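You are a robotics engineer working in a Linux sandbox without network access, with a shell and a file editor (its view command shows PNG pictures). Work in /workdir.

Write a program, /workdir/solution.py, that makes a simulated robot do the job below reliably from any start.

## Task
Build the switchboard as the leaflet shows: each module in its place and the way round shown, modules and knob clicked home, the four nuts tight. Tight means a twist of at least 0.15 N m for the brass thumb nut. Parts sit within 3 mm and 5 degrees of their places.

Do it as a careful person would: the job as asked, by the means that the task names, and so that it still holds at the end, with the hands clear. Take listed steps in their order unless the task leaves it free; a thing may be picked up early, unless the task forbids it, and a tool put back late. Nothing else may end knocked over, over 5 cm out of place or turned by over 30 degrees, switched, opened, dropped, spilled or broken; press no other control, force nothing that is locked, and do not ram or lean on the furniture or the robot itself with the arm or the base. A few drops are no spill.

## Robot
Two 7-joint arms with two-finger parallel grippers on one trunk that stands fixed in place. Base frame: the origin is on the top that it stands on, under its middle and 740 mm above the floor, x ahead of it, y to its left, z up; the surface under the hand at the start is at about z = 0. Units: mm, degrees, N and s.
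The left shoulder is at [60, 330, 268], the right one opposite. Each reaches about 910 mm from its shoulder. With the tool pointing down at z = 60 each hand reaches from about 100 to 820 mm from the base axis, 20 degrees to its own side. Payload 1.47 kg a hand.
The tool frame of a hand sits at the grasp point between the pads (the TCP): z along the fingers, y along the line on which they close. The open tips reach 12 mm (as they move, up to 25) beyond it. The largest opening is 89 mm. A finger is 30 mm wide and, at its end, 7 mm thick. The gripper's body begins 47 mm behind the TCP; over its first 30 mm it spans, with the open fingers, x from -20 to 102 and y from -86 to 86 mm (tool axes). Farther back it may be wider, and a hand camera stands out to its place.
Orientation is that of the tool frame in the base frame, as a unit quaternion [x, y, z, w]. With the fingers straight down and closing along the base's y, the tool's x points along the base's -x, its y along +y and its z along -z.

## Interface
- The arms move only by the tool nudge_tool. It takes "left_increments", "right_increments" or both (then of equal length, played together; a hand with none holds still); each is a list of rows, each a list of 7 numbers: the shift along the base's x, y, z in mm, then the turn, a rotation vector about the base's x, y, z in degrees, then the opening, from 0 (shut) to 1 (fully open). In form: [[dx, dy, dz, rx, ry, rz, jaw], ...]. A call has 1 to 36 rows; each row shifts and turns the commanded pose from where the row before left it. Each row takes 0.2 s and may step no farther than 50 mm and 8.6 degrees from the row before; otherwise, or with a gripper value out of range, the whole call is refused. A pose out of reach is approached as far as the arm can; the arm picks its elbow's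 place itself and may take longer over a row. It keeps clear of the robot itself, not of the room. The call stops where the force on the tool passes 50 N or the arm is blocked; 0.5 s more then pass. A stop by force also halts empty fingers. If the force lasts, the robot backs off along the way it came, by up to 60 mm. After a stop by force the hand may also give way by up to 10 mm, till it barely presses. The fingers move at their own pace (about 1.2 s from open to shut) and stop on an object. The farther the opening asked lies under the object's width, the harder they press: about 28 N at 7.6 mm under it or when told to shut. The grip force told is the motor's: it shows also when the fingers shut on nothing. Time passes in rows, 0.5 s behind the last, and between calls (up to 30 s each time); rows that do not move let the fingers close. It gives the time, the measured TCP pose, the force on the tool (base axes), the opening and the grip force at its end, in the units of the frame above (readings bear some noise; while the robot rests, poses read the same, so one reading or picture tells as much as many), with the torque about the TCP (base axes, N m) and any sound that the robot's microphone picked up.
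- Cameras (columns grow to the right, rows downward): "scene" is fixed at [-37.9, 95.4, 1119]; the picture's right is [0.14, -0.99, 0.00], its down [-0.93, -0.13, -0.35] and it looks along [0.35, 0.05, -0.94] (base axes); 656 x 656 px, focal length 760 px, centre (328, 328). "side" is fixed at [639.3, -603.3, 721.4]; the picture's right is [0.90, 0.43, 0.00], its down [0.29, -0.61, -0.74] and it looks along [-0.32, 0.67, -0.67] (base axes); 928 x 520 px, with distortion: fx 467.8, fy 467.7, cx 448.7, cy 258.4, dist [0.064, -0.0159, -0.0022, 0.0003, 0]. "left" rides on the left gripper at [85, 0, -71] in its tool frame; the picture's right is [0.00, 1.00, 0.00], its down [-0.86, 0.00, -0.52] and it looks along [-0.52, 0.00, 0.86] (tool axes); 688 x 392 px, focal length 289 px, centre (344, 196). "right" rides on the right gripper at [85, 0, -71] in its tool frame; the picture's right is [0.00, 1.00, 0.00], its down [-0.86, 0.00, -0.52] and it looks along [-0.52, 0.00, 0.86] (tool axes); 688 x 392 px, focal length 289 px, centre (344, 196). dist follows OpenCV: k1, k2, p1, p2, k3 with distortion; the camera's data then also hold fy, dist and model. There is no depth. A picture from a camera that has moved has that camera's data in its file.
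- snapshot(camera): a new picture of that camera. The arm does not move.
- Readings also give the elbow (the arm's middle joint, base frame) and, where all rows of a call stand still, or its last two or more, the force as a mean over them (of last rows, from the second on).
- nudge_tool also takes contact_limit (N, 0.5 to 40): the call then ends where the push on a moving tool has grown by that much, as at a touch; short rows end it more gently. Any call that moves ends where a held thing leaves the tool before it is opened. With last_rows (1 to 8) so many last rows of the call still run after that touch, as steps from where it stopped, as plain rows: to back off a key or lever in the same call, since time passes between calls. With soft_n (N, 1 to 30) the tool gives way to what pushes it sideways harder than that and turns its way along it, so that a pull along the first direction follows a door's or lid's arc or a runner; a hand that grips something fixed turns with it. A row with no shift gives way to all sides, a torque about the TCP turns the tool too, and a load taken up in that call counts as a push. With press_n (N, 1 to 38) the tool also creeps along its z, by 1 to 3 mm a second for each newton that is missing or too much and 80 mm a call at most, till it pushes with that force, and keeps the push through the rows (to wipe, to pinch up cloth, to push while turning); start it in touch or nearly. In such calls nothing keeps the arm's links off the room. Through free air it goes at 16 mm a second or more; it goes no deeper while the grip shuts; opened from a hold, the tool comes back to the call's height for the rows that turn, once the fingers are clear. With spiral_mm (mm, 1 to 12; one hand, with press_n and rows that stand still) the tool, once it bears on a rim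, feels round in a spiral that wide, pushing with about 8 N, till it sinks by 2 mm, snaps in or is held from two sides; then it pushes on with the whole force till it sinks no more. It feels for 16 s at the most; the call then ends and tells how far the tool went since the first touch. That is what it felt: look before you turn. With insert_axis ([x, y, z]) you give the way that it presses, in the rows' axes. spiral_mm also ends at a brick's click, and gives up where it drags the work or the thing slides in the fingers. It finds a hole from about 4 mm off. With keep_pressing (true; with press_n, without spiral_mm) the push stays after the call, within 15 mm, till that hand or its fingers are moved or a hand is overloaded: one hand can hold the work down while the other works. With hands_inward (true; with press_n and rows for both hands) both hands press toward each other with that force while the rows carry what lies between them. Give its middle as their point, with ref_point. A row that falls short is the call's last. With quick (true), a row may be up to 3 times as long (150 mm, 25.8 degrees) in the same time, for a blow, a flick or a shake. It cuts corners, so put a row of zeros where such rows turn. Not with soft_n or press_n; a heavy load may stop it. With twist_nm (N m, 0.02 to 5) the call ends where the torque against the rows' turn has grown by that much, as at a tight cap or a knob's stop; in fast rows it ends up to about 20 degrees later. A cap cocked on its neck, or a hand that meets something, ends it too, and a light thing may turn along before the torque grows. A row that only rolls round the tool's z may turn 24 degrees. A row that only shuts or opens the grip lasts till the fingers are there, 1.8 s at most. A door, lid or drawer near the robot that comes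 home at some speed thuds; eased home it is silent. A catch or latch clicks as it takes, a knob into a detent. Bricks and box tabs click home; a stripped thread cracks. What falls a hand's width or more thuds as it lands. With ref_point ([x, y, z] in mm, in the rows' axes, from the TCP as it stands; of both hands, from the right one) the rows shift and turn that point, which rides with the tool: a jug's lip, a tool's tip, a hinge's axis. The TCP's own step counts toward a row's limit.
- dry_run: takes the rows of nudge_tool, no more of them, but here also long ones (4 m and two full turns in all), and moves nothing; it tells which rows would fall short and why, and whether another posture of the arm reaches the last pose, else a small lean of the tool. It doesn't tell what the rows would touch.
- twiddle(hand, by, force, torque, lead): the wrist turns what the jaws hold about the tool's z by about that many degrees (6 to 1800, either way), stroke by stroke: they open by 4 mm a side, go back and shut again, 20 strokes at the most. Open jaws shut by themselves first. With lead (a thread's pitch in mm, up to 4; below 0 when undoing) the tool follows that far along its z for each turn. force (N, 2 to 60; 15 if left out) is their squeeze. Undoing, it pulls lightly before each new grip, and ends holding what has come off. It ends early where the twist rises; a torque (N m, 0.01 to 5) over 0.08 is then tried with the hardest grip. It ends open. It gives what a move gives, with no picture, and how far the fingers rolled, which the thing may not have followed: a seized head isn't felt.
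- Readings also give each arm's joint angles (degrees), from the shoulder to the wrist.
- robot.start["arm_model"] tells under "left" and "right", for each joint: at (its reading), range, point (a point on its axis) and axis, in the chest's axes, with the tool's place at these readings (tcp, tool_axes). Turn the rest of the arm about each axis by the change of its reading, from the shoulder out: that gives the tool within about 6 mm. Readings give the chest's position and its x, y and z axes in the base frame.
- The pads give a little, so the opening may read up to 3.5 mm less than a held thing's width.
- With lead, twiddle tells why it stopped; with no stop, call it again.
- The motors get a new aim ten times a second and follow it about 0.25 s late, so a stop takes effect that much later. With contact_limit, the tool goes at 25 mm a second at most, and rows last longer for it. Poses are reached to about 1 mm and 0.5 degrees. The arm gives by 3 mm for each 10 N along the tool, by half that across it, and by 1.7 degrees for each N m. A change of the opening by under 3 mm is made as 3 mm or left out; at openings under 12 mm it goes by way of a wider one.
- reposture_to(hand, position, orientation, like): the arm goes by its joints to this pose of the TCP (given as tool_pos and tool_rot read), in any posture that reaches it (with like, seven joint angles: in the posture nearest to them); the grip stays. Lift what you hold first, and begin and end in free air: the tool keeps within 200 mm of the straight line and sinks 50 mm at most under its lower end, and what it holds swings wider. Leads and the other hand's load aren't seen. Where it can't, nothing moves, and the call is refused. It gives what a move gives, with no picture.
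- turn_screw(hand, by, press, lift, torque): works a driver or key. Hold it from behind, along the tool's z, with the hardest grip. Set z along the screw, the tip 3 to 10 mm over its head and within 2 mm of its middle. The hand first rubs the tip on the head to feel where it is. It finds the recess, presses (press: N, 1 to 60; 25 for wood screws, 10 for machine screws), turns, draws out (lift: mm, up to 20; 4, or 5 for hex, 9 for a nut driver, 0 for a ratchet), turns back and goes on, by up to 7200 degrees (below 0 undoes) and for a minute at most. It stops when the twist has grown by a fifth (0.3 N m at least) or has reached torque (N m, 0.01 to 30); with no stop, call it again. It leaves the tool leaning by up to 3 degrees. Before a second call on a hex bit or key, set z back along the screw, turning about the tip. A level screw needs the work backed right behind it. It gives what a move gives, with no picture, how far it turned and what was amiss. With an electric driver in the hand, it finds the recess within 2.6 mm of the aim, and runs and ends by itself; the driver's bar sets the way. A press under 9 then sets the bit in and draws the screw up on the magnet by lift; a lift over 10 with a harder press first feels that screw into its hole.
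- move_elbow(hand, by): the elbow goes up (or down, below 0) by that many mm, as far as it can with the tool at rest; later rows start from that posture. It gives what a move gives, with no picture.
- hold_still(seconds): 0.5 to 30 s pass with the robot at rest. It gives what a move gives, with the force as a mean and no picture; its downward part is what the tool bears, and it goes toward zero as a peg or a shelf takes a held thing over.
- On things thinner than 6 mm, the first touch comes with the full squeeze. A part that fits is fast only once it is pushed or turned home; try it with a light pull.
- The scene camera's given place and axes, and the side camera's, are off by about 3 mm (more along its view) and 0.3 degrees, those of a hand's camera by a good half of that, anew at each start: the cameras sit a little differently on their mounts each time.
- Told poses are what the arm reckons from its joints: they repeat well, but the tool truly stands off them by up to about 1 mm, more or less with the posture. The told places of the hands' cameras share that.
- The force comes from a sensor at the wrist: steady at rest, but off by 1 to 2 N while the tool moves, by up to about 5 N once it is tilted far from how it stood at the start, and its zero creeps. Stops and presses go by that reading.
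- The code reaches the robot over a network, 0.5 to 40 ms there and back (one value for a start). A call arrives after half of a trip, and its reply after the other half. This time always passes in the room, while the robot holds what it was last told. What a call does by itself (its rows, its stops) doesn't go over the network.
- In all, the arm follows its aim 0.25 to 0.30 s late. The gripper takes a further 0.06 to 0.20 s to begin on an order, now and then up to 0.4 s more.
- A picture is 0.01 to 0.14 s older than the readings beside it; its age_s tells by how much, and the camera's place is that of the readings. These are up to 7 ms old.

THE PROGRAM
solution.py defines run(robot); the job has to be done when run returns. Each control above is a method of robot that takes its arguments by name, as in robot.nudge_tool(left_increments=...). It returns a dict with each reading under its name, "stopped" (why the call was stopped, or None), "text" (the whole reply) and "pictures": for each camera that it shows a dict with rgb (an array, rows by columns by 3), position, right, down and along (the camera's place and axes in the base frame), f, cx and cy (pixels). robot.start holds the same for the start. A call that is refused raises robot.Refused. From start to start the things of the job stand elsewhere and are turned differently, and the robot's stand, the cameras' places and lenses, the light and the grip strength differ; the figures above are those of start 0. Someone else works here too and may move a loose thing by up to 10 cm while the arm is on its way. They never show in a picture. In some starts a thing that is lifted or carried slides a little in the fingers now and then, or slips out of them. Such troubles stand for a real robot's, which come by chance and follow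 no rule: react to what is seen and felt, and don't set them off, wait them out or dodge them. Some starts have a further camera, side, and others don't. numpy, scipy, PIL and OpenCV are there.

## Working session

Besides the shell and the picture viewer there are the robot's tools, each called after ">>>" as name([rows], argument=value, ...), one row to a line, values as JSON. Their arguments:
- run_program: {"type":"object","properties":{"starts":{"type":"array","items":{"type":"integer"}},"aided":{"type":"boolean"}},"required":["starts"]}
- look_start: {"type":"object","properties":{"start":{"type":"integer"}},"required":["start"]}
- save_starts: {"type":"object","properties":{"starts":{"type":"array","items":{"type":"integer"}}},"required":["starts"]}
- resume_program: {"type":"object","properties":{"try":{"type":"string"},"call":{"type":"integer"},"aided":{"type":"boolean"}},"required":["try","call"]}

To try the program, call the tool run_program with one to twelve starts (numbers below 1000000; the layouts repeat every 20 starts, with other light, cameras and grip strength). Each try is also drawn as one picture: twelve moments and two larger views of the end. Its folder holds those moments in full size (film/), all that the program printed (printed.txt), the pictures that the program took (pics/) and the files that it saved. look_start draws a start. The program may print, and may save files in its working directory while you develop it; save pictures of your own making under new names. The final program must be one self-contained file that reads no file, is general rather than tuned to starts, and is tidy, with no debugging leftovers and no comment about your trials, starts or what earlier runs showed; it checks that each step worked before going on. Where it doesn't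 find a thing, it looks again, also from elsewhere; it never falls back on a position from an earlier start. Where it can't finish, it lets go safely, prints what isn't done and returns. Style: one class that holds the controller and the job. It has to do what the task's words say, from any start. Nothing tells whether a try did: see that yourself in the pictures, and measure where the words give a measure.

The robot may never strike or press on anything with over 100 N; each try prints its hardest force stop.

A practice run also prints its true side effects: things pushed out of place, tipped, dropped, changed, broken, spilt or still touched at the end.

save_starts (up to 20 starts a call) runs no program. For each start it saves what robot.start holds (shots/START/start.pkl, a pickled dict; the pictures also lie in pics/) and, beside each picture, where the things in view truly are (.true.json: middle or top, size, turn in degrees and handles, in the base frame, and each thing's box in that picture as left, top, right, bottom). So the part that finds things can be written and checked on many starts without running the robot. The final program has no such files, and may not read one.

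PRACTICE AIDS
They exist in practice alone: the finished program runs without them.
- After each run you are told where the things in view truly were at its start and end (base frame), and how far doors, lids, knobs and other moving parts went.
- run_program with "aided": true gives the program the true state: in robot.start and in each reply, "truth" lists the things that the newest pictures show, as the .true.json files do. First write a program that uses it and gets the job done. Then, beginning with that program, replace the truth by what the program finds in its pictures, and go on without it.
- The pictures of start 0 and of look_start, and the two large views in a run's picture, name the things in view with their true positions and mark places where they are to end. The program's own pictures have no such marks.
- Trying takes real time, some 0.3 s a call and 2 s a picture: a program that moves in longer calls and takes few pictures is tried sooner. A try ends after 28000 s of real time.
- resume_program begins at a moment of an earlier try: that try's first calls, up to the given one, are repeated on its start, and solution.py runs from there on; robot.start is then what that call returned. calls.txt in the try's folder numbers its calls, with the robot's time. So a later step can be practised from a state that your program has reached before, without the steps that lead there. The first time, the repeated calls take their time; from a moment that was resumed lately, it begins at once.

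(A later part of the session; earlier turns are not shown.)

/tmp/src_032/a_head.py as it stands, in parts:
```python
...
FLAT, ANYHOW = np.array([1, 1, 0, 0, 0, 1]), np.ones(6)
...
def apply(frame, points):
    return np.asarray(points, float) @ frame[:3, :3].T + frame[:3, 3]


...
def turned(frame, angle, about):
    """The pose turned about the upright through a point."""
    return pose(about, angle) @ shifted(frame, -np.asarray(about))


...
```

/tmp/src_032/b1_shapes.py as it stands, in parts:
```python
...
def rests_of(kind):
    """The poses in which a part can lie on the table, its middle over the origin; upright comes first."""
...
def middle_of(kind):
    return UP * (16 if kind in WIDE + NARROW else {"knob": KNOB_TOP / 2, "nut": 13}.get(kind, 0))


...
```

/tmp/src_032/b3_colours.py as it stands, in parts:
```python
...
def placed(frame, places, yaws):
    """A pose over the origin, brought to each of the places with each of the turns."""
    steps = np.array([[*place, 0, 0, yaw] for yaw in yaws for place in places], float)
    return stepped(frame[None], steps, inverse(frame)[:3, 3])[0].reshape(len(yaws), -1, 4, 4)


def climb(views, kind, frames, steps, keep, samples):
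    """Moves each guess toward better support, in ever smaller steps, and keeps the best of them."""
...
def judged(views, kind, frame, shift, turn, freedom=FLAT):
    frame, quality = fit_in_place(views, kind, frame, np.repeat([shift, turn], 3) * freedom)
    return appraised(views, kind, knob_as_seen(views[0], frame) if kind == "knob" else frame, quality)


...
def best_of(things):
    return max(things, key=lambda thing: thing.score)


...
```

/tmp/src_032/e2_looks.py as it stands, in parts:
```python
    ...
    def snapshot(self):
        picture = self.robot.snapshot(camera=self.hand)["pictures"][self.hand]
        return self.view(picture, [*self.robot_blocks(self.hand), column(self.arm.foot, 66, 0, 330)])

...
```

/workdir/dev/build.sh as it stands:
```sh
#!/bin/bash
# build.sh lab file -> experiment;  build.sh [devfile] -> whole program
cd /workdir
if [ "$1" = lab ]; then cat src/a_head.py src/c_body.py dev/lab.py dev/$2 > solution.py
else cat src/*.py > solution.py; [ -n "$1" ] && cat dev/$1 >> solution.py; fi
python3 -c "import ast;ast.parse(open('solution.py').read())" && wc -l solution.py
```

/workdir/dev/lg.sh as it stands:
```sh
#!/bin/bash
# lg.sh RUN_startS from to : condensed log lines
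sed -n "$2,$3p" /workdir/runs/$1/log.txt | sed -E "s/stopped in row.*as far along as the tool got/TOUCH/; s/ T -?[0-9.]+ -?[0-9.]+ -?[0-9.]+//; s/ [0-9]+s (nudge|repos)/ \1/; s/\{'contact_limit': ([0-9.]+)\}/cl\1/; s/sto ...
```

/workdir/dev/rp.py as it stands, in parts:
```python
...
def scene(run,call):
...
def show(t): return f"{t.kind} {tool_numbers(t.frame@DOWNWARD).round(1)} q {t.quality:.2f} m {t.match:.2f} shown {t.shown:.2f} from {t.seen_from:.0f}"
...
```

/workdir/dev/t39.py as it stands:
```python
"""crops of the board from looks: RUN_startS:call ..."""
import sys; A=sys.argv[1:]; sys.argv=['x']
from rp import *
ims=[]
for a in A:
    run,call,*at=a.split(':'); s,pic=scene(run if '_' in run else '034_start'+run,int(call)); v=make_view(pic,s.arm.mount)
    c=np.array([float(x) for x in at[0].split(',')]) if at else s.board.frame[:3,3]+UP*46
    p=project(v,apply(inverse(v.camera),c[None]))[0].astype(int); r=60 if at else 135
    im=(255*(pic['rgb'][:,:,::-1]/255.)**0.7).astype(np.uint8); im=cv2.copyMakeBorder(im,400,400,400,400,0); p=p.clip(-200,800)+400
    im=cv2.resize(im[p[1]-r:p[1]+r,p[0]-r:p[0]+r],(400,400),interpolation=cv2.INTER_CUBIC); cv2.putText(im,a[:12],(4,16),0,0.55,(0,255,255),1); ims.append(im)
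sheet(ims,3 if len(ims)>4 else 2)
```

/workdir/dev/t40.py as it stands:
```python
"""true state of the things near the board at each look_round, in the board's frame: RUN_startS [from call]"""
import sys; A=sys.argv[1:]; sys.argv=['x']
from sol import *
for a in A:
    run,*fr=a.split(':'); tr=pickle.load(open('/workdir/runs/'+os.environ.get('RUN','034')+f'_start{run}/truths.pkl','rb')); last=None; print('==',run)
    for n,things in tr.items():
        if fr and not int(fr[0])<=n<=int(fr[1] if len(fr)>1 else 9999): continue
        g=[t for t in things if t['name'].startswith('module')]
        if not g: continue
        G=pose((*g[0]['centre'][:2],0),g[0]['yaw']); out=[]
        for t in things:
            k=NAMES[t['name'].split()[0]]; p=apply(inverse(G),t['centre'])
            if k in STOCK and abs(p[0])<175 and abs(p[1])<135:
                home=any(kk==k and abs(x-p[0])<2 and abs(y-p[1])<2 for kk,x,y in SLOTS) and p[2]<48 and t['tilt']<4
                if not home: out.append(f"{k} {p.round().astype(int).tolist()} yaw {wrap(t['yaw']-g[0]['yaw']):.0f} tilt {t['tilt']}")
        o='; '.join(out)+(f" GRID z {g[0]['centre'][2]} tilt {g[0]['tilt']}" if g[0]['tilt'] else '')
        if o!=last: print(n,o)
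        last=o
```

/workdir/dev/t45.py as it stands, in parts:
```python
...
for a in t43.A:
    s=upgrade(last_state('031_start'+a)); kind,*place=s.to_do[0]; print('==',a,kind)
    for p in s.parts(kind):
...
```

```bash
cd /workdir; sed -i 's#031_start{run}#{os.environ.get("RUN","034")}_start{run}#' dev/t40.py; sed -i "s#f'/workdir/runs/{os.environ.get(\"RUN\",\"034\")}_start{run}/truths.pkl'#'/workdir/runs/'+os.environ.get('RUN','034')+f'_start{run}/truths.pkl'#" dev/t40.py; sed -i "s/031_start/034_start/" dev/t39.py; (cd dev; python t40.py 63 67 73 | cut -c1-170); for s in 63 67; do echo == $s; n=$(grep -n "LET FALL" runs/034_start$s/log.txt | tail -1 | cut -d: -f1); tail -n +$n runs/034_start$s/log.txt | grep -E "^STEP|SETBACK|inspect|NOTED|LIFT|move|gone|rocker at.*from (1|2[0-4])" | cut -c1-140 | head -75; done
```

```text
== 63
114 rocker [-171, -64, 11] yaw -22 tilt 83; rocker [-170, 85, 11] yaw -161 tilt 83
129 rocker [-171, -64, 11] yaw -22 tilt 83; rocker [-170, 85, 11] yaw -161 tilt 83; fan [10, -23, 75] yaw 1 tilt 0
135 rocker [-171, -64, 11] yaw -22 tilt 83; rocker [-170, 85, 11] yaw -161 tilt 83; fan [6, -18, 75] yaw 23 tilt 0
390 rocker [-170, 84, 11] yaw -161 tilt 83; rocker [-59, 118, 11] yaw 144 tilt 83
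544 rocker [1, -132, 14] yaw 106 tilt 176; rocker [-61, 119, 11] yaw 145 tilt 83
== 67
186 socket [-3, 2, 66] yaw 0 tilt 24
192 socket [-8, 4, 70] yaw 15 tilt 0
346 rocker [-45, 74, 67] yaw -3 tilt 23
550 rocker [-79, -38, 49] yaw 0 tilt 1
592 
== 73
147 fan [14, 19, 65] yaw 10 tilt 0; knob [-158, 118, 8] yaw 146 tilt 0
149 fan [42, 42, 65] yaw 37 tilt 0; knob [-158, 118, 8] yaw 146 tilt 0
157 fan [44, 44, 65] yaw 41 tilt 0; knob [-158, 118, 8] yaw 146 tilt 0
205 socket [-51, 8, 60] yaw 39 tilt 0; knob [-157, 118, 8] yaw 146 tilt 0
272 socket [-45, -39, 52] yaw 0 tilt 25; knob [-156, 118, 8] yaw 146 tilt 0
290 knob [-157, 118, 8] yaw 146 tilt 0
489 rocker [-1, 5, 67] yaw 2 tilt 152; knob [-157, 120, 8] yaw 146 tilt 0
700 rocker [-18, -36, 67] yaw 11 tilt 83; knob [-155, 123, 8] yaw 145 tilt 0
702 rocker [-4, -9, 66] yaw -73 tilt 95; knob [-157, 119, 8] yaw 146 tilt 0
759 knob [-144, 120, 8] yaw 142 tilt 0
== 63
SETBACK RuntimeError('let rocker fall')
STEP 11 rocker after call 542 cpu 140
  inspect rocker 337 1 125
  move right cost 1.00 fit from 300 61 44 -89 -0 0 to 359 -61 72 166 -0 0
SETBACK RuntimeError("the rocker wasn't seen where it lay")
STEP 11 rocker after call 546 cpu 143
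  inspect rocker 300 53 16
  move right cost 5.54 put from 298 65 36 84 60 -8 to 362 78 21 180 -36 -0
    rocker at 300.2 54.6 0.0 -89.5 -0.0 0.0 q 0.54 m 0.50 from 228 err 1.2 2.6 2.0 yaw -0.5 tilt 176
SETBACK RuntimeError('the rocker lies otherwise than it seemed')
STEP 11 rocker after call 550 cpu 149
  move right cost 1.00 fit from 300 63 44 91 -0 0 to 359 -61 72 -14 -0 0
SETBACK RuntimeError("the rocker wasn't seen where it lay")
STEP 11 rocker after call 552 cpu 151
  inspect rocker 300 55 16
  inspect rocker 300 55 16
  inspect rocker 400 152 0
  inspect rocker 200 152 0
  move right cost 5.67 put from 298 65 36 84 60 -8 to 362 78 21 180 -36 -0
    rocker at 300.0 54.7 0.0 -89.9 -0.0 0.0 q 0.61 m 0.49 from 228 err 1.0 2.7 2.0 yaw -0.9 tilt 176
SETBACK RuntimeError('the rocker lies otherwise than it seemed')
STEP 11 rocker after call 570 cpu 176
  move left cost 1.10 fit from 300 63 44 -90 -0 0 to 360 -60 72 166 -0 0
SETBACK RuntimeError('the rocker lies otherwise than it seemed')
STEP 11 rocker after call 573 cpu 178
  inspect rocker 300 55 16
== 67
SETBACK RuntimeError('let rocker fall')
STEP 7 rocker after call 344 cpu 88
  inspect rocker 329 114 124
    rocker at 409.4 32.4 9.0 -120.3 -83.7 0.0 q 0.63 m 0.74 from 240 err 1.4 1.1 -0.3 yaw -0.3 tilt 83
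  NOTED
    rocker at 338.0 91.3 52.9 -150.1 -0.1 -22.0 q 0.50 m 0.78 from 177 err 0.9 1.1 0.7 yaw -0.1 tilt 23
    rocker at 338.0 91.3 52.9 -150.1 -0.1 -22.0 q 0.50 m 0.78 from 177 err 0.9 1.1 0.7 yaw -0.1 tilt 23
  move left cost 1.37 fit from 346 77 94 -150 -0 -22 to 311 111 72 -147 -0 0
    rocker at 337.9 90.7 52.9 -149.5 -0.1 -22.0 q 0.57 m 0.67 from 211 err 0.9 0.6 0.7 yaw 0.5 tilt 23
    rocker at 409.1 31.9 9.0 -120.3 -83.7 0.0 q 0.62 m 0.72 from 226 err 1.1 0.6 -0.3 yaw -0.3 tilt 83
    rocker at 409.1 31.6 9.0 -120.2 -83.7 0.0 q 0.60 m 0.73 from 190 err 1.1 0.3 -0.3 yaw -0.2 tilt 83
STEP 8 rocker after call 387 cpu 109
  move left cost 2.12 put from 423 -188 30 61 -24 0 to 471 -72 31 -120 60 0
    rocker at 520.0 -280.3 9.0 163.2 -83.7 0.0 q 0.55 m 0.58 from 199 err 1.2 0.1 -0.3 yaw 0.2 tilt 83
    rocker at 436.2 -162.0 9.0 61.1 -83.7 0.0 q 0.73 m 0.73 from 188 err 0.5 1.1 -0.3 yaw 0.1 tilt 83
SETBACK RuntimeError("the fingers didn't close on the rocker")
STEP 8 rocker after call 395 cpu 112
  move right cost 2.17 put from 547 -289 30 163 -24 0 to 520 -240 31 90 60 0
    rocker at 517.9 -279.0 9.0 163.1 -83.7 0.0 q 0.88 m 0.47 from 193 err -1.0 1.4 -0.3 yaw 0.1 tilt 83
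STEP 8 rocker after call 411 cpu 115
  move right cost 1.00 fit from 520 -249 44 90 -0 0 to 247 69 72 -147 -0 0
    rocker at 519.9 -256.6 0.0 89.9 -0.0 0.0 q 0.78 m 0.91 from 212 err -0.1 1.4 -0.0 yaw -0.1 tilt 0
STEP 9 rocker after call 431 cpu 117
  move left cost 2.34 put from 422 -187 30 61 -24 0 to 471 -32 31 -120 60 0
    rocker at 487.6 -137.6 9.0 66.8 -83.7 0.0 q 0.67 m 0.81 from 226 err 2.3 1.9 -0.3 yaw -0.2 tilt 83
    gone rocker 436.2 -162.0 9.0
SETBACK RuntimeError("the rocker wasn't seen where it lay")
STEP 9 rocker after call 434 cpu 119
  move left cost 2.08 put from 476 -164 30 67 -24 0 to 471 -72 31 -120 60 0
    rocker at 487.0 -138.1 9.0 66.7 -83.7 0.0 q 0.76 m 0.72 from 188 err 1.8 1.3 -0.3 yaw -0.3 tilt 83
STEP 9 rocker after call 448 cpu 122
  move left cost 1.00 fit from 476 -64 44 -120 -0 0 to 228 56 72 -147 -0 0
    rocker at 408.0 32.8 9.0 -120.1 -83.7 0.0 q 0.68 m 0.86 from 219 err -0.0 1.5 -0.3 yaw -0.1 tilt 83
    rocker at 480.1 -57.3 0.0 -119.8 -0.0 0.0 q 0.55 m 0.88 from 210 err 1.1 0.7 -0.0 yaw 0.2 tilt 0
STEP 10 rocker after call 468 cpu 124
  move right cost 3.31 put from 503 300 26 175 61 -0 to 372 296 38 150 -23 0
    rocker at 537.5 294.5 9.0 -6.4 -83.7 0.0 q 0.70 m 0.90 from 215 err -0.3 0.3 -0.3 yaw -0.4 tilt 83
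STEP 10 rocker after call 486 cpu 126
  move right cost 1.00 fit from 367 299 44 -30 -0 0 to 210 45 72 -147 -0 0
    rocker at 361.6 303.0 0.0 -28.7 -0.0 0.0 q 0.73 m 0.65 from 213 err 0.6 1.0 -0.0 yaw 0.3 tilt 0
STEP 11 rocker after call 506 cpu 128
  move right cost 3.61 put from 420 53 30 -120 -1 0 to 444 37 30 120 -1 0
    rocker at 407.5 32.0 9.0 -120.3 -83.7 0.0 q 0.70 m 0.70 from 206 err -0.5 0.7 -0.3 yaw -0.3 tilt 83
STEP 11 rocker after call 521 cpu 131
  move right cost 2.29 put from 446 32 30 120 -24 0 to 480 -80 31 90 60 0
    rocker at 432.7 55.5 9.0 120.2 -83.7 0.0 q 0.88 m 0.60 from 190 err -0.4 0.8 -0.3 yaw 0.2 tilt 83
STEP 11 rocker after call 535 cpu 133
  move right cost 1.00 fit from 480 -105 44 90 -0 0 to 314 201 72 -147 -0 0
    rocker at 479.5 -96.9 0.0 89.7 -0.0 0.0 q 0.76 m 0.89 from 218 err -0.5 1.1 -0.0 yaw -0.3 tilt 0
SETBACK RuntimeError('the rocker slipped out of the fingers')
STEP 11 rocker after call 548 cpu 135
STEP 12 rocker after call 572 cpu 138
  move right cost 3.64 put from 438 285 30 -136 24 -0 to 434 294 30 180 24 -0
    rocker at 458.0 304.4 9.0 43.8 -83.7 0.0 q 0.79 m 0.85 from 203 err -0.4 0.4 -0.3 yaw -0.2 tilt 83
STEP 12 rocker after call 587 cpu 141
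  move right cost 2.44 put from 434 294 30 0 -24 0 to 480 -80 31 90 60 0
SETBACK RuntimeError('the rocker lies otherwise than it seemed')
STEP 12 rocker after call 589 cpu 142
  inspect rocker 447 293 11
  move right cost 2.54 put from 436 296 30 1 -24 0 to 480 -80 31 90 60 0
SETBACK RuntimeError('the rocker lies otherwise than it seemed')
STEP 12 rocker after call 595 cpu 145
  inspect rocker 447 293 11
  move right cost 2.54 put from 437 296 30 0 -24 0 to 480 -80 31 90 60 0
SETBACK RuntimeError('the rocker lies otherwise than it seemed')
STEP 12 rocker after call 601 cpu 149
  inspect rocker 447 293 11
  move right cost 2.44 put from 435 295 30 1 -24 0 to 480 -80 31 90 60 0
SETBACK RuntimeError('the rocker lies otherwise than it seemed')
STEP 12 rocker after call 605 cpu 152
  inspect rocker 447 293 11
  move right cost 2.54 put from 436 296 30 0 -24 0 to 480 -80 31 90 60 0
SETBACK RuntimeError('the rocker lies otherwise than it seemed')
STEP 12 rocker after call 611 cpu 154
  inspect rocker 447 293 11
```

```bash
cd /workdir; n=$(grep -n "didn't go into" runs/034_start73/log.txt | head -1 | cut -d: -f1); dev/lg.sh 034_start73 $((n-100)) $((n+3)) 150 | grep -v "^    \(knob\|breaker\) at" | grep -v "snapshot\|repos" | tail -75; grep -n "lamp at\|breaker at" runs/034_start67/log.txt | tail -4
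```

```text
  #728 nudge r 440.7 65.9 113.0 120.5 -0.3 -5.6 F -0.4 -0.7 0.0 w 57.6 g 0.1    
    rocker at 425.9 65.1 9.0 29.7 83.7 0.0 q 0.77 m 0.66 from 192 err 0.6 -0.1 -0.3 yaw -0.3 tilt 83
  #731 nudge r 450.6 79.3 70.1 -150.1 -23.7 0.2 F 0.8 -0.9 0.4 w 57.6 g 0.0    
  #732 nudge r 450.3 79.4 30.5 -150.1 -23.7 0.2 F 0.6 -1.1 -0.2 w 57.6 g 0.1 cl6   
  #733 nudge r 450.8 79.2 30.9 -150.4 -23.8 0.2 F 0.2 -1.7 2.7 w 44.6 g 26.6    
  #734 nudge r 450.5 79.2 109.9 -150.6 -23.7 0.2 F 0.8 -0.7 0.2 w 44.6 g 27.2    
    grip -0.1 0.9 0.7 -0.1 1.1 -0.1 part z -18.1 0.9 31.1 err 0.3 0.9 0.9 yaw -0.0 tilt 0
  #737 nudge r 434.9 4.5 111.7 -30.1 59.1 -0.0 F 0.9 -0.9 0.3 w 44.6 g 26.8    
  #738 nudge r 434.5 4.9 61.5 -30.1 59.1 -0.0 F 1.0 -0.7 0.5 w 44.6 g 27.3 cl8   
  #739 nudge r 434.7 4.9 32.0 -30.3 59.1 -0.3 F 0.9 -0.7 0.8 w 44.6 g 26.8 cl3 TOUCH  
  #740 nudge r 434.7 4.8 32.0 -30.1 59.1 -0.0 F 1.0 -0.7 0.7 w 44.6 g 27.4    
  #741 nudge r 434.6 4.8 31.9 -30.1 59.1 -0.0 F 0.9 -0.7 0.4 w 58.0 g 0.0    
  #742 nudge r 434.3 4.6 111.8 -30.4 59.0 -0.3 F 0.8 -0.8 -0.1 w 58.0 g 0.1    
STEP 11 rocker after call 742 cpu 161
  move right cost 1.25 fit from 427 10 44 150 -0 0 to 306 332 72 -107 -0 0
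    rocker at 420.8 14.0 0.0 149.9 -0.0 0.0 q 0.65 m 0.87 from 218 err 0.8 0.0 -0.0 yaw -0.1 tilt 0
  #745 nudge r 428.0 10.3 84.2 149.9 -0.1 0.0 F -0.2 -0.9 -0.2 w 58.0 g 0.1    
  #746 nudge r 427.6 9.4 44.7 149.9 -0.1 0.0 F -0.1 -1.0 -0.2 w 58.0 g 0.0 cl6   
  #747 nudge r 427.4 10.2 44.7 149.9 -0.1 -0.1 F 0.0 -0.8 0.2 w 44.6 g 27.8    
  #748 nudge r 427.7 9.8 124.6 149.9 -0.1 0.0 F -0.1 -0.5 -0.7 w 44.6 g 27.2    
    11 at 315.7 238.9 0.0 -107.7 -0.0 0.0 q 0.54 m 0.78 from 265 err 1.7 -0.1 -0.8 yaw 0.3 tilt 0
    grip -0.0 0.8 0.4 -0.0 -0.3 -0.0 part z -8.0 0.8 44.8 err 0.7 0.6 0.8 yaw -0.2 tilt 0
  #751 nudge r 306.0 332.9 124.5 -107.4 -0.0 -0.2 F -0.1 -0.8 -0.3 w 44.6 g 27.7    
  #752 nudge r 306.0 332.7 85.0 -107.4 -0.0 -0.2 F 0.1 -0.7 -1.6 w 44.6 g 27.0 cl3.5 TOUCH  
  #753 nudge r 306.3 333.0 73.2 -108.0 0.9 0.2 F -0.8 -4.2 15.9 w 44.6 g 27.5 cl30  snap 
  #754 nudge r 306.1 332.9 73.3 -108.4 0.9 0.4 F -1.1 -3.0 -2.8 w 44.6 g 28.2    
  #755 nudge r 312.5 336.9 93.5 -108.6 1.7 0.8 F 0.1 -1.1 -1.2 w 7.6 g 4.7  stopped in row 1 (right hand): the held thing left the tool; the commanded
SETBACK RuntimeError('the rocker slipped out of the fingers')
  #756 nudge r 311.8 337.0 135.8 -108.6 2.0 0.9 F 0.0 -0.6 -0.1 w 0.0 g 22.8    
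STEP 11 rocker after call 756 cpu 163
    11 at 326.9 240.0 0.0 -103.7 -0.0 0.0 q 0.51 m 0.85 from 223 err 0.9 0.0 -0.8 yaw 0.3 tilt 0
  inspect rocker 312 337 94
    rocker at 554.3 522.0 9.0 161.0 -83.7 0.0 q 0.66 m 0.89 from 382 err 3.3 1.8 -0.3 yaw -0.0 tilt 83
    rocker at 520.1 168.6 9.0 44.8 -83.7 0.0 q 0.74 m 0.80 from 356 err -1.2 1.4 -0.3 yaw -0.2 tilt 83
  move left cost 3.02 put from 500 148 30 45 -24 0 to 451 59 31 -120 60 0
    rocker at 524.9 169.8 9.0 44.8 -83.7 0.0 q 0.75 m 0.82 from 190 err 3.6 2.6 -0.3 yaw -0.2 tilt 83
  #768 nudge l 504.3 149.7 69.2 44.8 -23.8 0.0 F 0.1 0.6 0.6 w 58.0 g 0.0    
  #769 nudge l 504.7 149.0 29.3 44.8 -23.8 -0.1 F 0.1 0.7 0.8 w 58.0 g 0.0 cl6   
  #770 nudge l 504.8 149.0 29.5 44.8 -23.8 -0.1 F -0.2 0.8 1.1 w 44.6 g 27.6    
  #771 nudge l 504.4 149.2 110.2 44.8 -23.7 -0.1 F -0.1 0.8 0.4 w 44.6 g 27.6    
    grip 0.6 0.6 -0.4 0.2 0.8 -0.0 part z -17.3 0.6 30.0 err 0.4 0.0 -2.1 yaw -0.1 tilt 1
  #776 nudge l 450.7 59.7 110.6 -120.2 59.4 -0.1 F 0.0 0.9 0.4 w 44.6 g 27.2    
  #777 nudge l 450.4 59.5 59.8 -120.2 59.4 -0.1 F -0.2 0.8 0.3 w 44.6 g 27.2 cl8   
  #778 nudge l 450.5 59.2 28.4 -120.2 59.4 0.0 F 0.0 0.8 0.4 w 44.6 g 27.1 cl3   
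  #779 nudge l 450.4 59.4 28.3 -120.2 59.4 -0.1 F -0.1 0.7 0.5 w 44.6 g 27.7    
  #780 nudge l 449.8 58.5 28.5 -120.2 59.4 -0.1 F 0.0 0.7 0.6 w 58.0 g 0.0    
  #781 nudge l 450.3 58.9 108.8 -120.2 59.3 0.1 F 0.0 0.7 0.9 w 58.0 g 0.2    
STEP 11 rocker after call 781 cpu 176
  move left cost 1.58 fit from 464 81 44 60 -0 0 to 311 333 72 76 -0 0
    rocker at 462.8 74.6 0.0 -120.2 -0.0 0.0 q 0.80 m 0.92 from 210 err 2.8 1.6 -0.0 yaw -0.2 tilt 0
  #784 nudge l 466.6 81.5 84.7 59.7 -0.0 -0.2 F -0.1 0.8 0.6 w 58.0 g 0.0    
  #785 nudge l 466.5 80.9 44.4 59.7 0.1 -0.2 F -0.1 1.0 0.6 w 58.0 g 0.0 cl6   
  #786 nudge l 466.2 81.0 44.1 59.7 0.1 -0.1 F 0.1 0.9 0.8 w 44.6 g 27.5    
  #787 nudge l 466.8 81.2 125.1 59.7 0.1 -0.2 F 0.1 0.9 0.3 w 44.6 g 27.7    
    11 at 329.4 242.8 0.0 -103.4 -0.0 0.0 q 0.43 m 0.89 from 199 err 3.4 2.8 -0.8 yaw 0.6 tilt 0
    grip -1.7 -1.6 0.4 -0.0 -1.3 -0.0 part z 6.3 -1.6 44.8 err 2.3 3.1 1.1 yaw 0.4 tilt 2
  #790 nudge l 312.0 335.8 124.2 76.4 1.3 -0.2 F 0.0 0.8 0.4 w 44.6 g 26.9    
  #791 nudge l 312.1 335.8 104.6 76.4 1.3 -0.2 F -0.1 0.9 1.2 w 44.6 g 26.8 cl3.5 TOUCH  
  #792 nudge l 312.1 335.8 104.6 76.4 1.3 -0.2 F 0.0 0.9 0.8 w 44.6 g 27.1    
  #793 nudge l 315.5 335.4 104.3 75.5 1.2 -0.1 F 0.6 3.2 5.9 w 44.6 g 27.5 {'press_n': 14, 'spiral_mm': 3, 'insert_axis': [0, 0, -1]}   
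    11 at 330.8 242.9 0.0 -103.5 -0.0 0.0 q 0.43 m 0.88 from 180 err 4.8 2.9 -0.8 yaw 0.5 tilt 0
    close: m 0.88 seen
SETBACK RuntimeError("the rocker didn't go into its place")
  #795 nudge l 314.6 334.5 132.4 76.5 1.2 -0.2 F 0.1 1.0 0.8 w 44.6 g 27.3    
  #797 nudge l 465.0 80.6 73.9 59.9 1.3 -0.0 F 0.0 0.9 0.4 w 44.6 g 26.9 cl8   
936:    breaker at 463.9 295.2 9.0 0.5 -83.7 0.0 q 0.59 m 0.58 from 190 err 96.5 166.0 -35.1 yaw 148.5 tilt 0
954:    breaker at 463.7 295.2 9.0 0.4 -83.7 0.0 q 0.62 m 0.60 from 189 err 96.4 166.1 -35.1 yaw 148.4 tilt 0
970:    breaker at 463.6 295.1 9.0 0.3 -83.7 0.0 q 0.60 m 0.61 from 190 err 96.2 166.0 -35.1 yaw 148.3 tilt 0
987:    breaker at 463.7 294.8 9.0 0.3 -83.7 0.0 q 0.62 m 0.55 from 190 err 96.3 165.7 -35.1 yaw 148.3 tilt 0
```

```bash
cd /workdir/dev; grep -n -A3 "move right cost 5.54\|move right cost 1.00 fit from 300 61" ../runs/034_start63/log.txt | grep snapshot; OMP_NUM_THREADS=1 python t39.py 78:35:364,258,8 63:544:299,52,14 63:546:299,52,14 63:548:299,52,14 63:550:299,52,14 67:589:447,293,11 73:759 73:790 2>&1 | tail -3
```

```text
806-  #546 snapshot
818-  #550 snapshot
    f=sorted(glob.glob(d+'/pics/*.png'),key=lambda f:int(os.path.basename(f).split('_')[0]))[-len(snaps):][snaps.index(call)]
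                                                                                                           ~~~~~~~~~~~^^^^^^
ValueError: 790 is not in list
```

```bash
cd /workdir/dev; ./build.sh; sed -i 's/\[:9\]\]/[:int(os.environ.get("N",9))]]/' t43.py; N=14 OMP_NUM_THREADS=1 python t43.py 034 73 2>&1 | cut -c1-170;  grep -n -A4 "move right cost 5.54\|move right cost 1.00 fit from 300 61" ../runs/034_start63/log.txt | grep snapshot; OMP_NUM_THREADS=1 python t39.py 78:35:364,258,8 63:544:299,52,14 63:546:299,52,14 63:548:299,52,14 63:550:299,52,14 67:589:447,293,11 73:758 73:760 2>&1 | tail -3
```

```text
1961 solution.py
73@147 fan d0 true [45, 4, 37] yaw 37 tilt 0 [q 0.29 m 0.07 [0, -4, 24] tilt 21] -> - t2
73@272 socket d1 true [2, -4, 24] yaw -0 tilt 25 [q 0.48 m 0.78 [0, -3, 24] tilt 21] -> FALLEN [0, -3, 24] yaw -0 tilt 21 q 0.48 m 0.78 pinch r [0, -4, 41, 3, 0, 0] w58 c
73@700 rocker d0 true [73, 28, 38] yaw -74 tilt 95 [q 0.35 m 0.26 [3, -2, 21] tilt 22] -> - t1
73@759 rocker d0 true [-1, -1, 16] yaw 1 tilt 0 [q 0.53 m 0.65 [-3, 2, 16] tilt 11] -> - t1
806-  #546 snapshot
818-  #550 snapshot
    f=sorted(glob.glob(d+'/pics/*.png'),key=lambda f:int(os.path.basename(f).split('_')[0]))[-len(snaps):][snaps.index(call)]
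                                                                                                           ~~~~~~~~~~~^^^^^^
ValueError: 758 is not in list
```

View /workdir/pics/a.png

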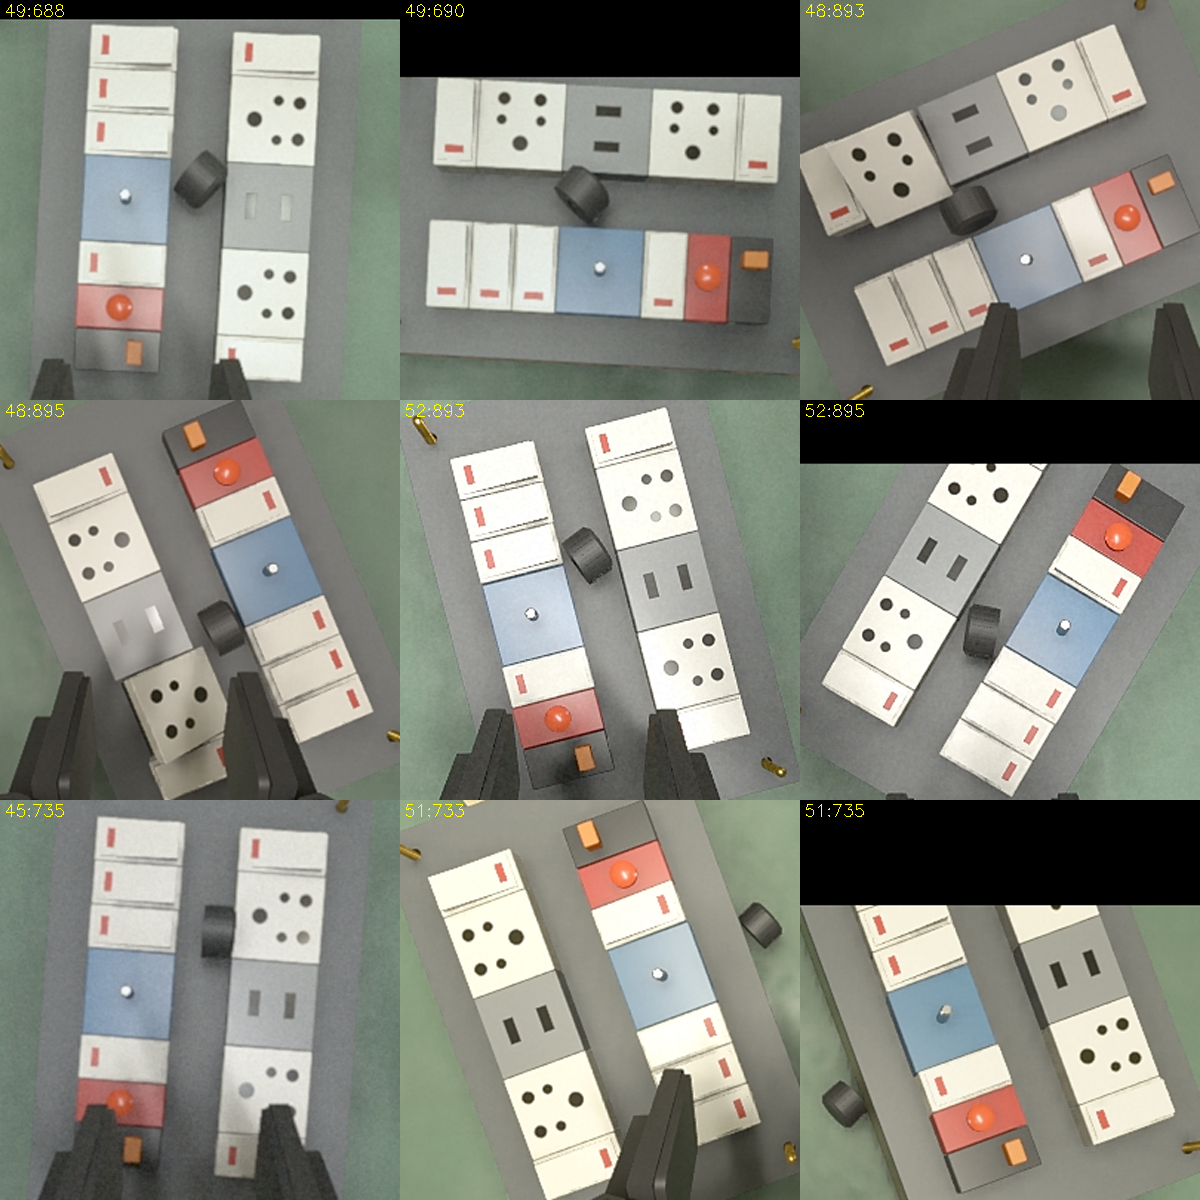

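```bash
cd /workdir/dev; grep "snapshot" ../runs/034_start63/log.txt | awk '{printf "%s ",$1}' | tail -c 110; echo; OMP_NUM_THREADS=1 python t39.py 78:35:364,258,8 63:544:299,52,14 63:546:299,52,14 63:548:299,52,14 63:550:299,52,14 63:552:299,52,14 67:589:447,293,11 73:759 67:595:447,293,11 2>&1 | tail -3
```

```text
#501 #507 #517 #524 #532 #538 #544 #546 #548 #550 #552 #554 #556 #558 #560 #562 #564 #567 #570 #573 #575 #577 
```

View /workdir/pics/a.png

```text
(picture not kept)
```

```bash
cd /workdir; sed -n '/^def module_shape\|^def module(/,/^def rests_of/p' src/b1_shapes.py | head -70; sed -n 52,66p src/a_head.py
```

```text
def module_shape(kind):
    body, cap = (41.1, 44.4) if kind in WIDE else (18.7, 22)
    colour = {"charger": "grey", "fan": "blue", "lamp": "red", "breaker": "black"}.get(kind, "white")
    face = prism(oblong(cap, 44.6), BODY_HEIGHT, CAP_TOP, colour)
    back = prism(oblong(body - 4.6, 33.8), 0, 3, "black", oblong(body, 38.4))
    parts = [marked(back, [oblong(8, 7, 0, y) for y in (-11, 11)], 0, "brass"),
             prism(oblong(body, 38.4), 3, BODY_HEIGHT, "black")]
    if kind == "charger":
        face = marked(face, [oblong(13.2, 5.35, 0, y) for y in (-9.2, 9.2)], CAP_TOP, "black")
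    elif kind == "socket":
        pins = (8, 0, 9.5), (5.25, -10.2, -2.6), (5.25, 10.2, -2.6), (6.6, -9.45, -13.6), (6.6, 9.45, -13.6)
        face = marked(face, [disc(*pin) for pin in pins], CAP_TOP, "black")
    elif kind == "fan":
        parts.append(prism(disc(5.8), CAP_TOP, 37, "grey"))
    elif kind == "lamp":
        parts.append(prism(disc(14), CAP_TOP, 32, "red", disc(8)))
    elif kind == "breaker":
        parts.append(prism(oblong(11.3, 7.7, 0, -9), CAP_TOP, 35, "orange"))
    else:
        paddle = marked(prism(oblong(18.2, 40.3), -4, 0, "white"), [oblong(10, 4, 0, 14.5)], 0, "red")
        parts.append(moved(paddle, pose((0, 0, 30.5), roll=-4)))
    return joined(face, *parts)


def openings_of(kind):
    if kind == "grid":
        return [oblong(41.85 if module in WIDE else 19.35, 39.3, x, y) for module, x, y in SLOTS]
    return [oblong(181, 46.3, 0, y) for y in (-37, 37)] if kind == "cover" else []


@lru_cache(None)
def shape_of(kind):
    """The shape of a kind of thing; a number stands for the box with that many of the steps done."""
    if isinstance(kind, int):
        box = marked(prism(oblong(*PLATE), 0, BOX_TOP, "wood", spacing=5), [oblong(194.4, 138.6)], BOX_TOP, "wood", 5)
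        studs = [prism(disc(4.6, *stud), BOX_TOP, STUD_TOP - 1.5, "brass") for stud in STUDS]
        return joined(box, *studs, *(moved(shape_of(part), pose(place)) for part, *place in STEPS[:kind]))
    if kind == "knob":
        return joined(prism(disc(26), 0, 14.2, "black"), prism(disc(26), 14.2, KNOB_TOP, "black", disc(22.5)))
    if kind == "nut":
        head = marked(prism(disc(22), 10.5, NUT_TOP, "brass"), [disc(4.9)], NUT_TOP, "black")
        return joined(marked(prism(disc(14.8), 0, 10.5, "brass"), [disc(4.9)], 0, "black"), head)
    if kind in PLATES:
        thickness, material = (GRID_TOP - BOX_TOP, "grey") if kind == "grid" else (COVER_TOP - GRID_TOP, "beige")
        holes = openings_of(kind) + [disc(5.6, *stud) for stud in STUDS]
        plate = marked(prism(oblong(*PLATE), 0, thickness, material, spacing=5), holes, thickness, spacing=5)
        bars = ((250, 27.7, 0, 0), (250, 24.9, 0, 72.6), (250, 24.9, 0, -72.6), (34.5, 170, 107.8, 0), (34.5, 170, -107.8, 0))
        if kind == "cover":
            plate.solids = [prism(oblong(*bar), 0, thickness, material, spacing=50).solids[0] for bar in bars]
        return joined(plate)
    if kind == "leaflet":
        return joined(prism(oblong(160, 420, 80), 0, 267, "white", oblong(6, 420, 157), spacing=15))
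    return module_shape(kind)


@lru_cache(None)
def rests_of(kind):
# How each material differs from the green mat around it, as the mean and the spread of three
# logarithms: red against blue, green against both, and brightness.
COLOURS = {"black": ((0.06, -0.12, -0.9), (0.08, 0.07, 0.5)), "white": ((0.11, -0.15, 0.6), (0.045, 0.04, 0.4)),
           "grey": ((0.0, -0.15, 0.1), (0.04, 0.04, 0.35)), "blue": ((-0.52, -0.13, 0.05), (0.13, 0.05, 0.45)),
           "red": ((1.0, -0.44, -0.4), (0.38, 0.15, 0.5)), "orange": ((1.3, -0.05, -0.3), (0.35, 0.1, 0.5)),
           "brass": ((1.2, 0.15, 0.0), (0.35, 0.15, 0.7)), "wood": ((0.6, -0.16, -0.35), (0.18, 0.07, 0.55)),
           "beige": ((0.34, -0.1, 0.7), (0.07, 0.04, 0.3))}
MATERIALS = tuple(COLOURS)


# ---------------------------------------------------------------- poses

def pose(place=(0, 0, 0), yaw=0.0, pitch=0.0, roll=0.0):
    (sy, sp, sr), (cy, cp, cr) = (f(np.radians([yaw, pitch, roll])) for f in (np.sin, np.cos))
    return np.array([[cy * cp, cy * sp * sr - sy * cr, cy * sp * cr + sy * sr, place[0]],
```

```bash
cd /workdir/dev; cat > t48.py <<'EOF'
import sys; A=sys.argv[1:]; sys.argv=['x']
from rp import *
for a in A:
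    run,call,at,kind=a.split(':'); s,pic=scene(run if '_' in run else '034_start'+run,int(call)); v=s.snapshot(); place=np.array([float(x) for x in at.split(',')]+[0]); print('==',a)
    out=[]
    for k in kind.split(','):
      for rest in rests_of(k):
        starts = placed(rest, [place], range(0,360,30))[:, 0]
        score, frame = climb([v], k, starts, np.repeat([5, 12], 3) * FLAT, 1, 260)[0]
        t=best_of(judged([v], k, turned(frame, turn, apply(frame, middle_of(k))), 3, 6) for turn in (0, 180)); out.append((t.score,score,t))
    for sc,c,t in sorted(out,key=lambda o:-o[0])[:3]: print('  ',round(sc),round(c),show(t))
EOF
OMP_NUM_THREADS=1 python t48.py 63:544:299,52:rocker 63:546:299,52:rocker 63:548:299,52:rocker 63:550:299,52:rocker 63:552:299,52:rocker 67:589:447,293:rocker,breaker 78:35:364,258:knob; grep -l "recognise" t*.py
```

```text
== 63:544:299,52:rocker
   351 995 rocker [300.2  53.2   0.  -89.1  -0.    0. ] q 0.66 m 0.62 shown 1.00 from 281
   108 815 rocker [290.9  53.8  18.2 -90.9  -0.  -78.3] q 0.51 m 0.67 shown 1.00 from 262
   102 782 rocker [ 298.1   52.8   30.4  -88.9   -0.  -176. ] q 0.47 m 0.62 shown 1.00 from 250
== 63:546:299,52:rocker
   203 1613 rocker [ 297.6   53.    30.4  -88.9   -0.  -176. ] q 0.44 m 0.62 shown 1.00 from 191
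   44 969 rocker [296.8  68.8   9.   87.8 -83.7   0. ] q 0.26 m 0.23 shown 1.00 from 204
   22 1106 rocker [ 302.3   63.6    9.  -111.4   83.7    0. ] q 0.18 m 0.25 shown 1.00 from 206
== 63:548:299,52:rocker
   203 970 rocker [ 298.    52.8   30.4  -89.4   -0.  -176. ] q 0.57 m 0.76 shown 1.00 from 258
   123 642 rocker [300.1  53.2   0.   91.   -0.    0. ] q 0.56 m 0.29 shown 1.00 from 287
   67 684 rocker [285.5  52.   18.2  93.6  -0.   78.3] q 0.47 m 0.37 shown 1.00 from 273
== 63:550:299,52:rocker
   387 1844 rocker [300.2  54.6   0.  -89.5  -0.    0. ] q 0.54 m 0.50 shown 1.00 from 228
   278 1774 rocker [ 298.    53.3   30.4  -89.2   -0.  -176. ] q 0.51 m 0.67 shown 1.00 from 198
   241 1421 rocker [298.6  64.1   9.   91.  -83.7   0. ] q 0.50 m 0.34 shown 1.00 from 217
== 63:552:299,52:rocker
   180 1845 rocker [ 297.8   53.5   30.4  -88.1   -0.  -176. ] q 0.38 m 0.70 shown 1.00 from 182
   30 1046 rocker [ 294.1   39.9    9.  -112.4  -83.7    0. ] q 0.19 m 0.27 shown 1.00 from 197
   18 1038 rocker [289.3  44.2  18.2 -71.2  -0.  -78.3] q 0.19 m 0.29 shown 1.00 from 190
== 67:589:447,293:rocker,breaker
   88 2571 breaker [ 439.4  298.6    0.  -171.2   -0.     0. ] q 0.20 m 0.46 shown 1.00 from 182
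   87 1634 rocker [439.5 295.8   0.   -3.1  -0.    0. ] q 0.31 m 0.19 shown 1.00 from 182
   67 1612 rocker [ 442.4  294.6   30.4  177.1   -0.  -176. ] q 0.27 m 0.33 shown 1.00 from 161
== 78:35:364,258:knob
   166 1278 knob [363.6 258.    0.  -31.3   0.   -0. ] q 0.40 m 0.69 shown 1.00 from 198
   102 1075 knob [ 364.3  257.9    0.  -148.7   -0.     0. ] q 0.31 m 0.70 shown 1.00 from 198
   36 1056 knob [ 369.8  261.4   12.9 -156.7  -90.   180. ] q 0.20 m 0.61 shown 1.00 from 189
t32.py
t36.py
t6.py
t7.py
```

```bash
cd /workdir; ls dev/src 2>/dev/null || ls src; wc -l dev/src/*.py 2>/dev/null || wc -l src/*.py; cat dev/build.sh
```

```text
a_head.py
b1_shapes.py
b2_edges.py
b3_colours.py
c_body.py
e1_moves.py
e2_looks.py
e3_job.py
   157 src/a_head.py
   163 src/b1_shapes.py
   153 src/b2_edges.py
   255 src/b3_colours.py
   247 src/c_body.py
   202 src/e1_moves.py
   285 src/e2_looks.py
   499 src/e3_job.py
  1961 total
#!/bin/bash
# build.sh lab file -> experiment;  build.sh [devfile] -> whole program
cd /workdir
if [ "$1" = lab ]; then cat src/a_head.py src/c_body.py dev/lab.py dev/$2 > solution.py
else cat src/*.py > solution.py; [ -n "$1" ] && cat dev/$1 >> solution.py; fi
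python3 -c "import ast;ast.parse(open('solution.py').read())" && wc -l solution.py
```

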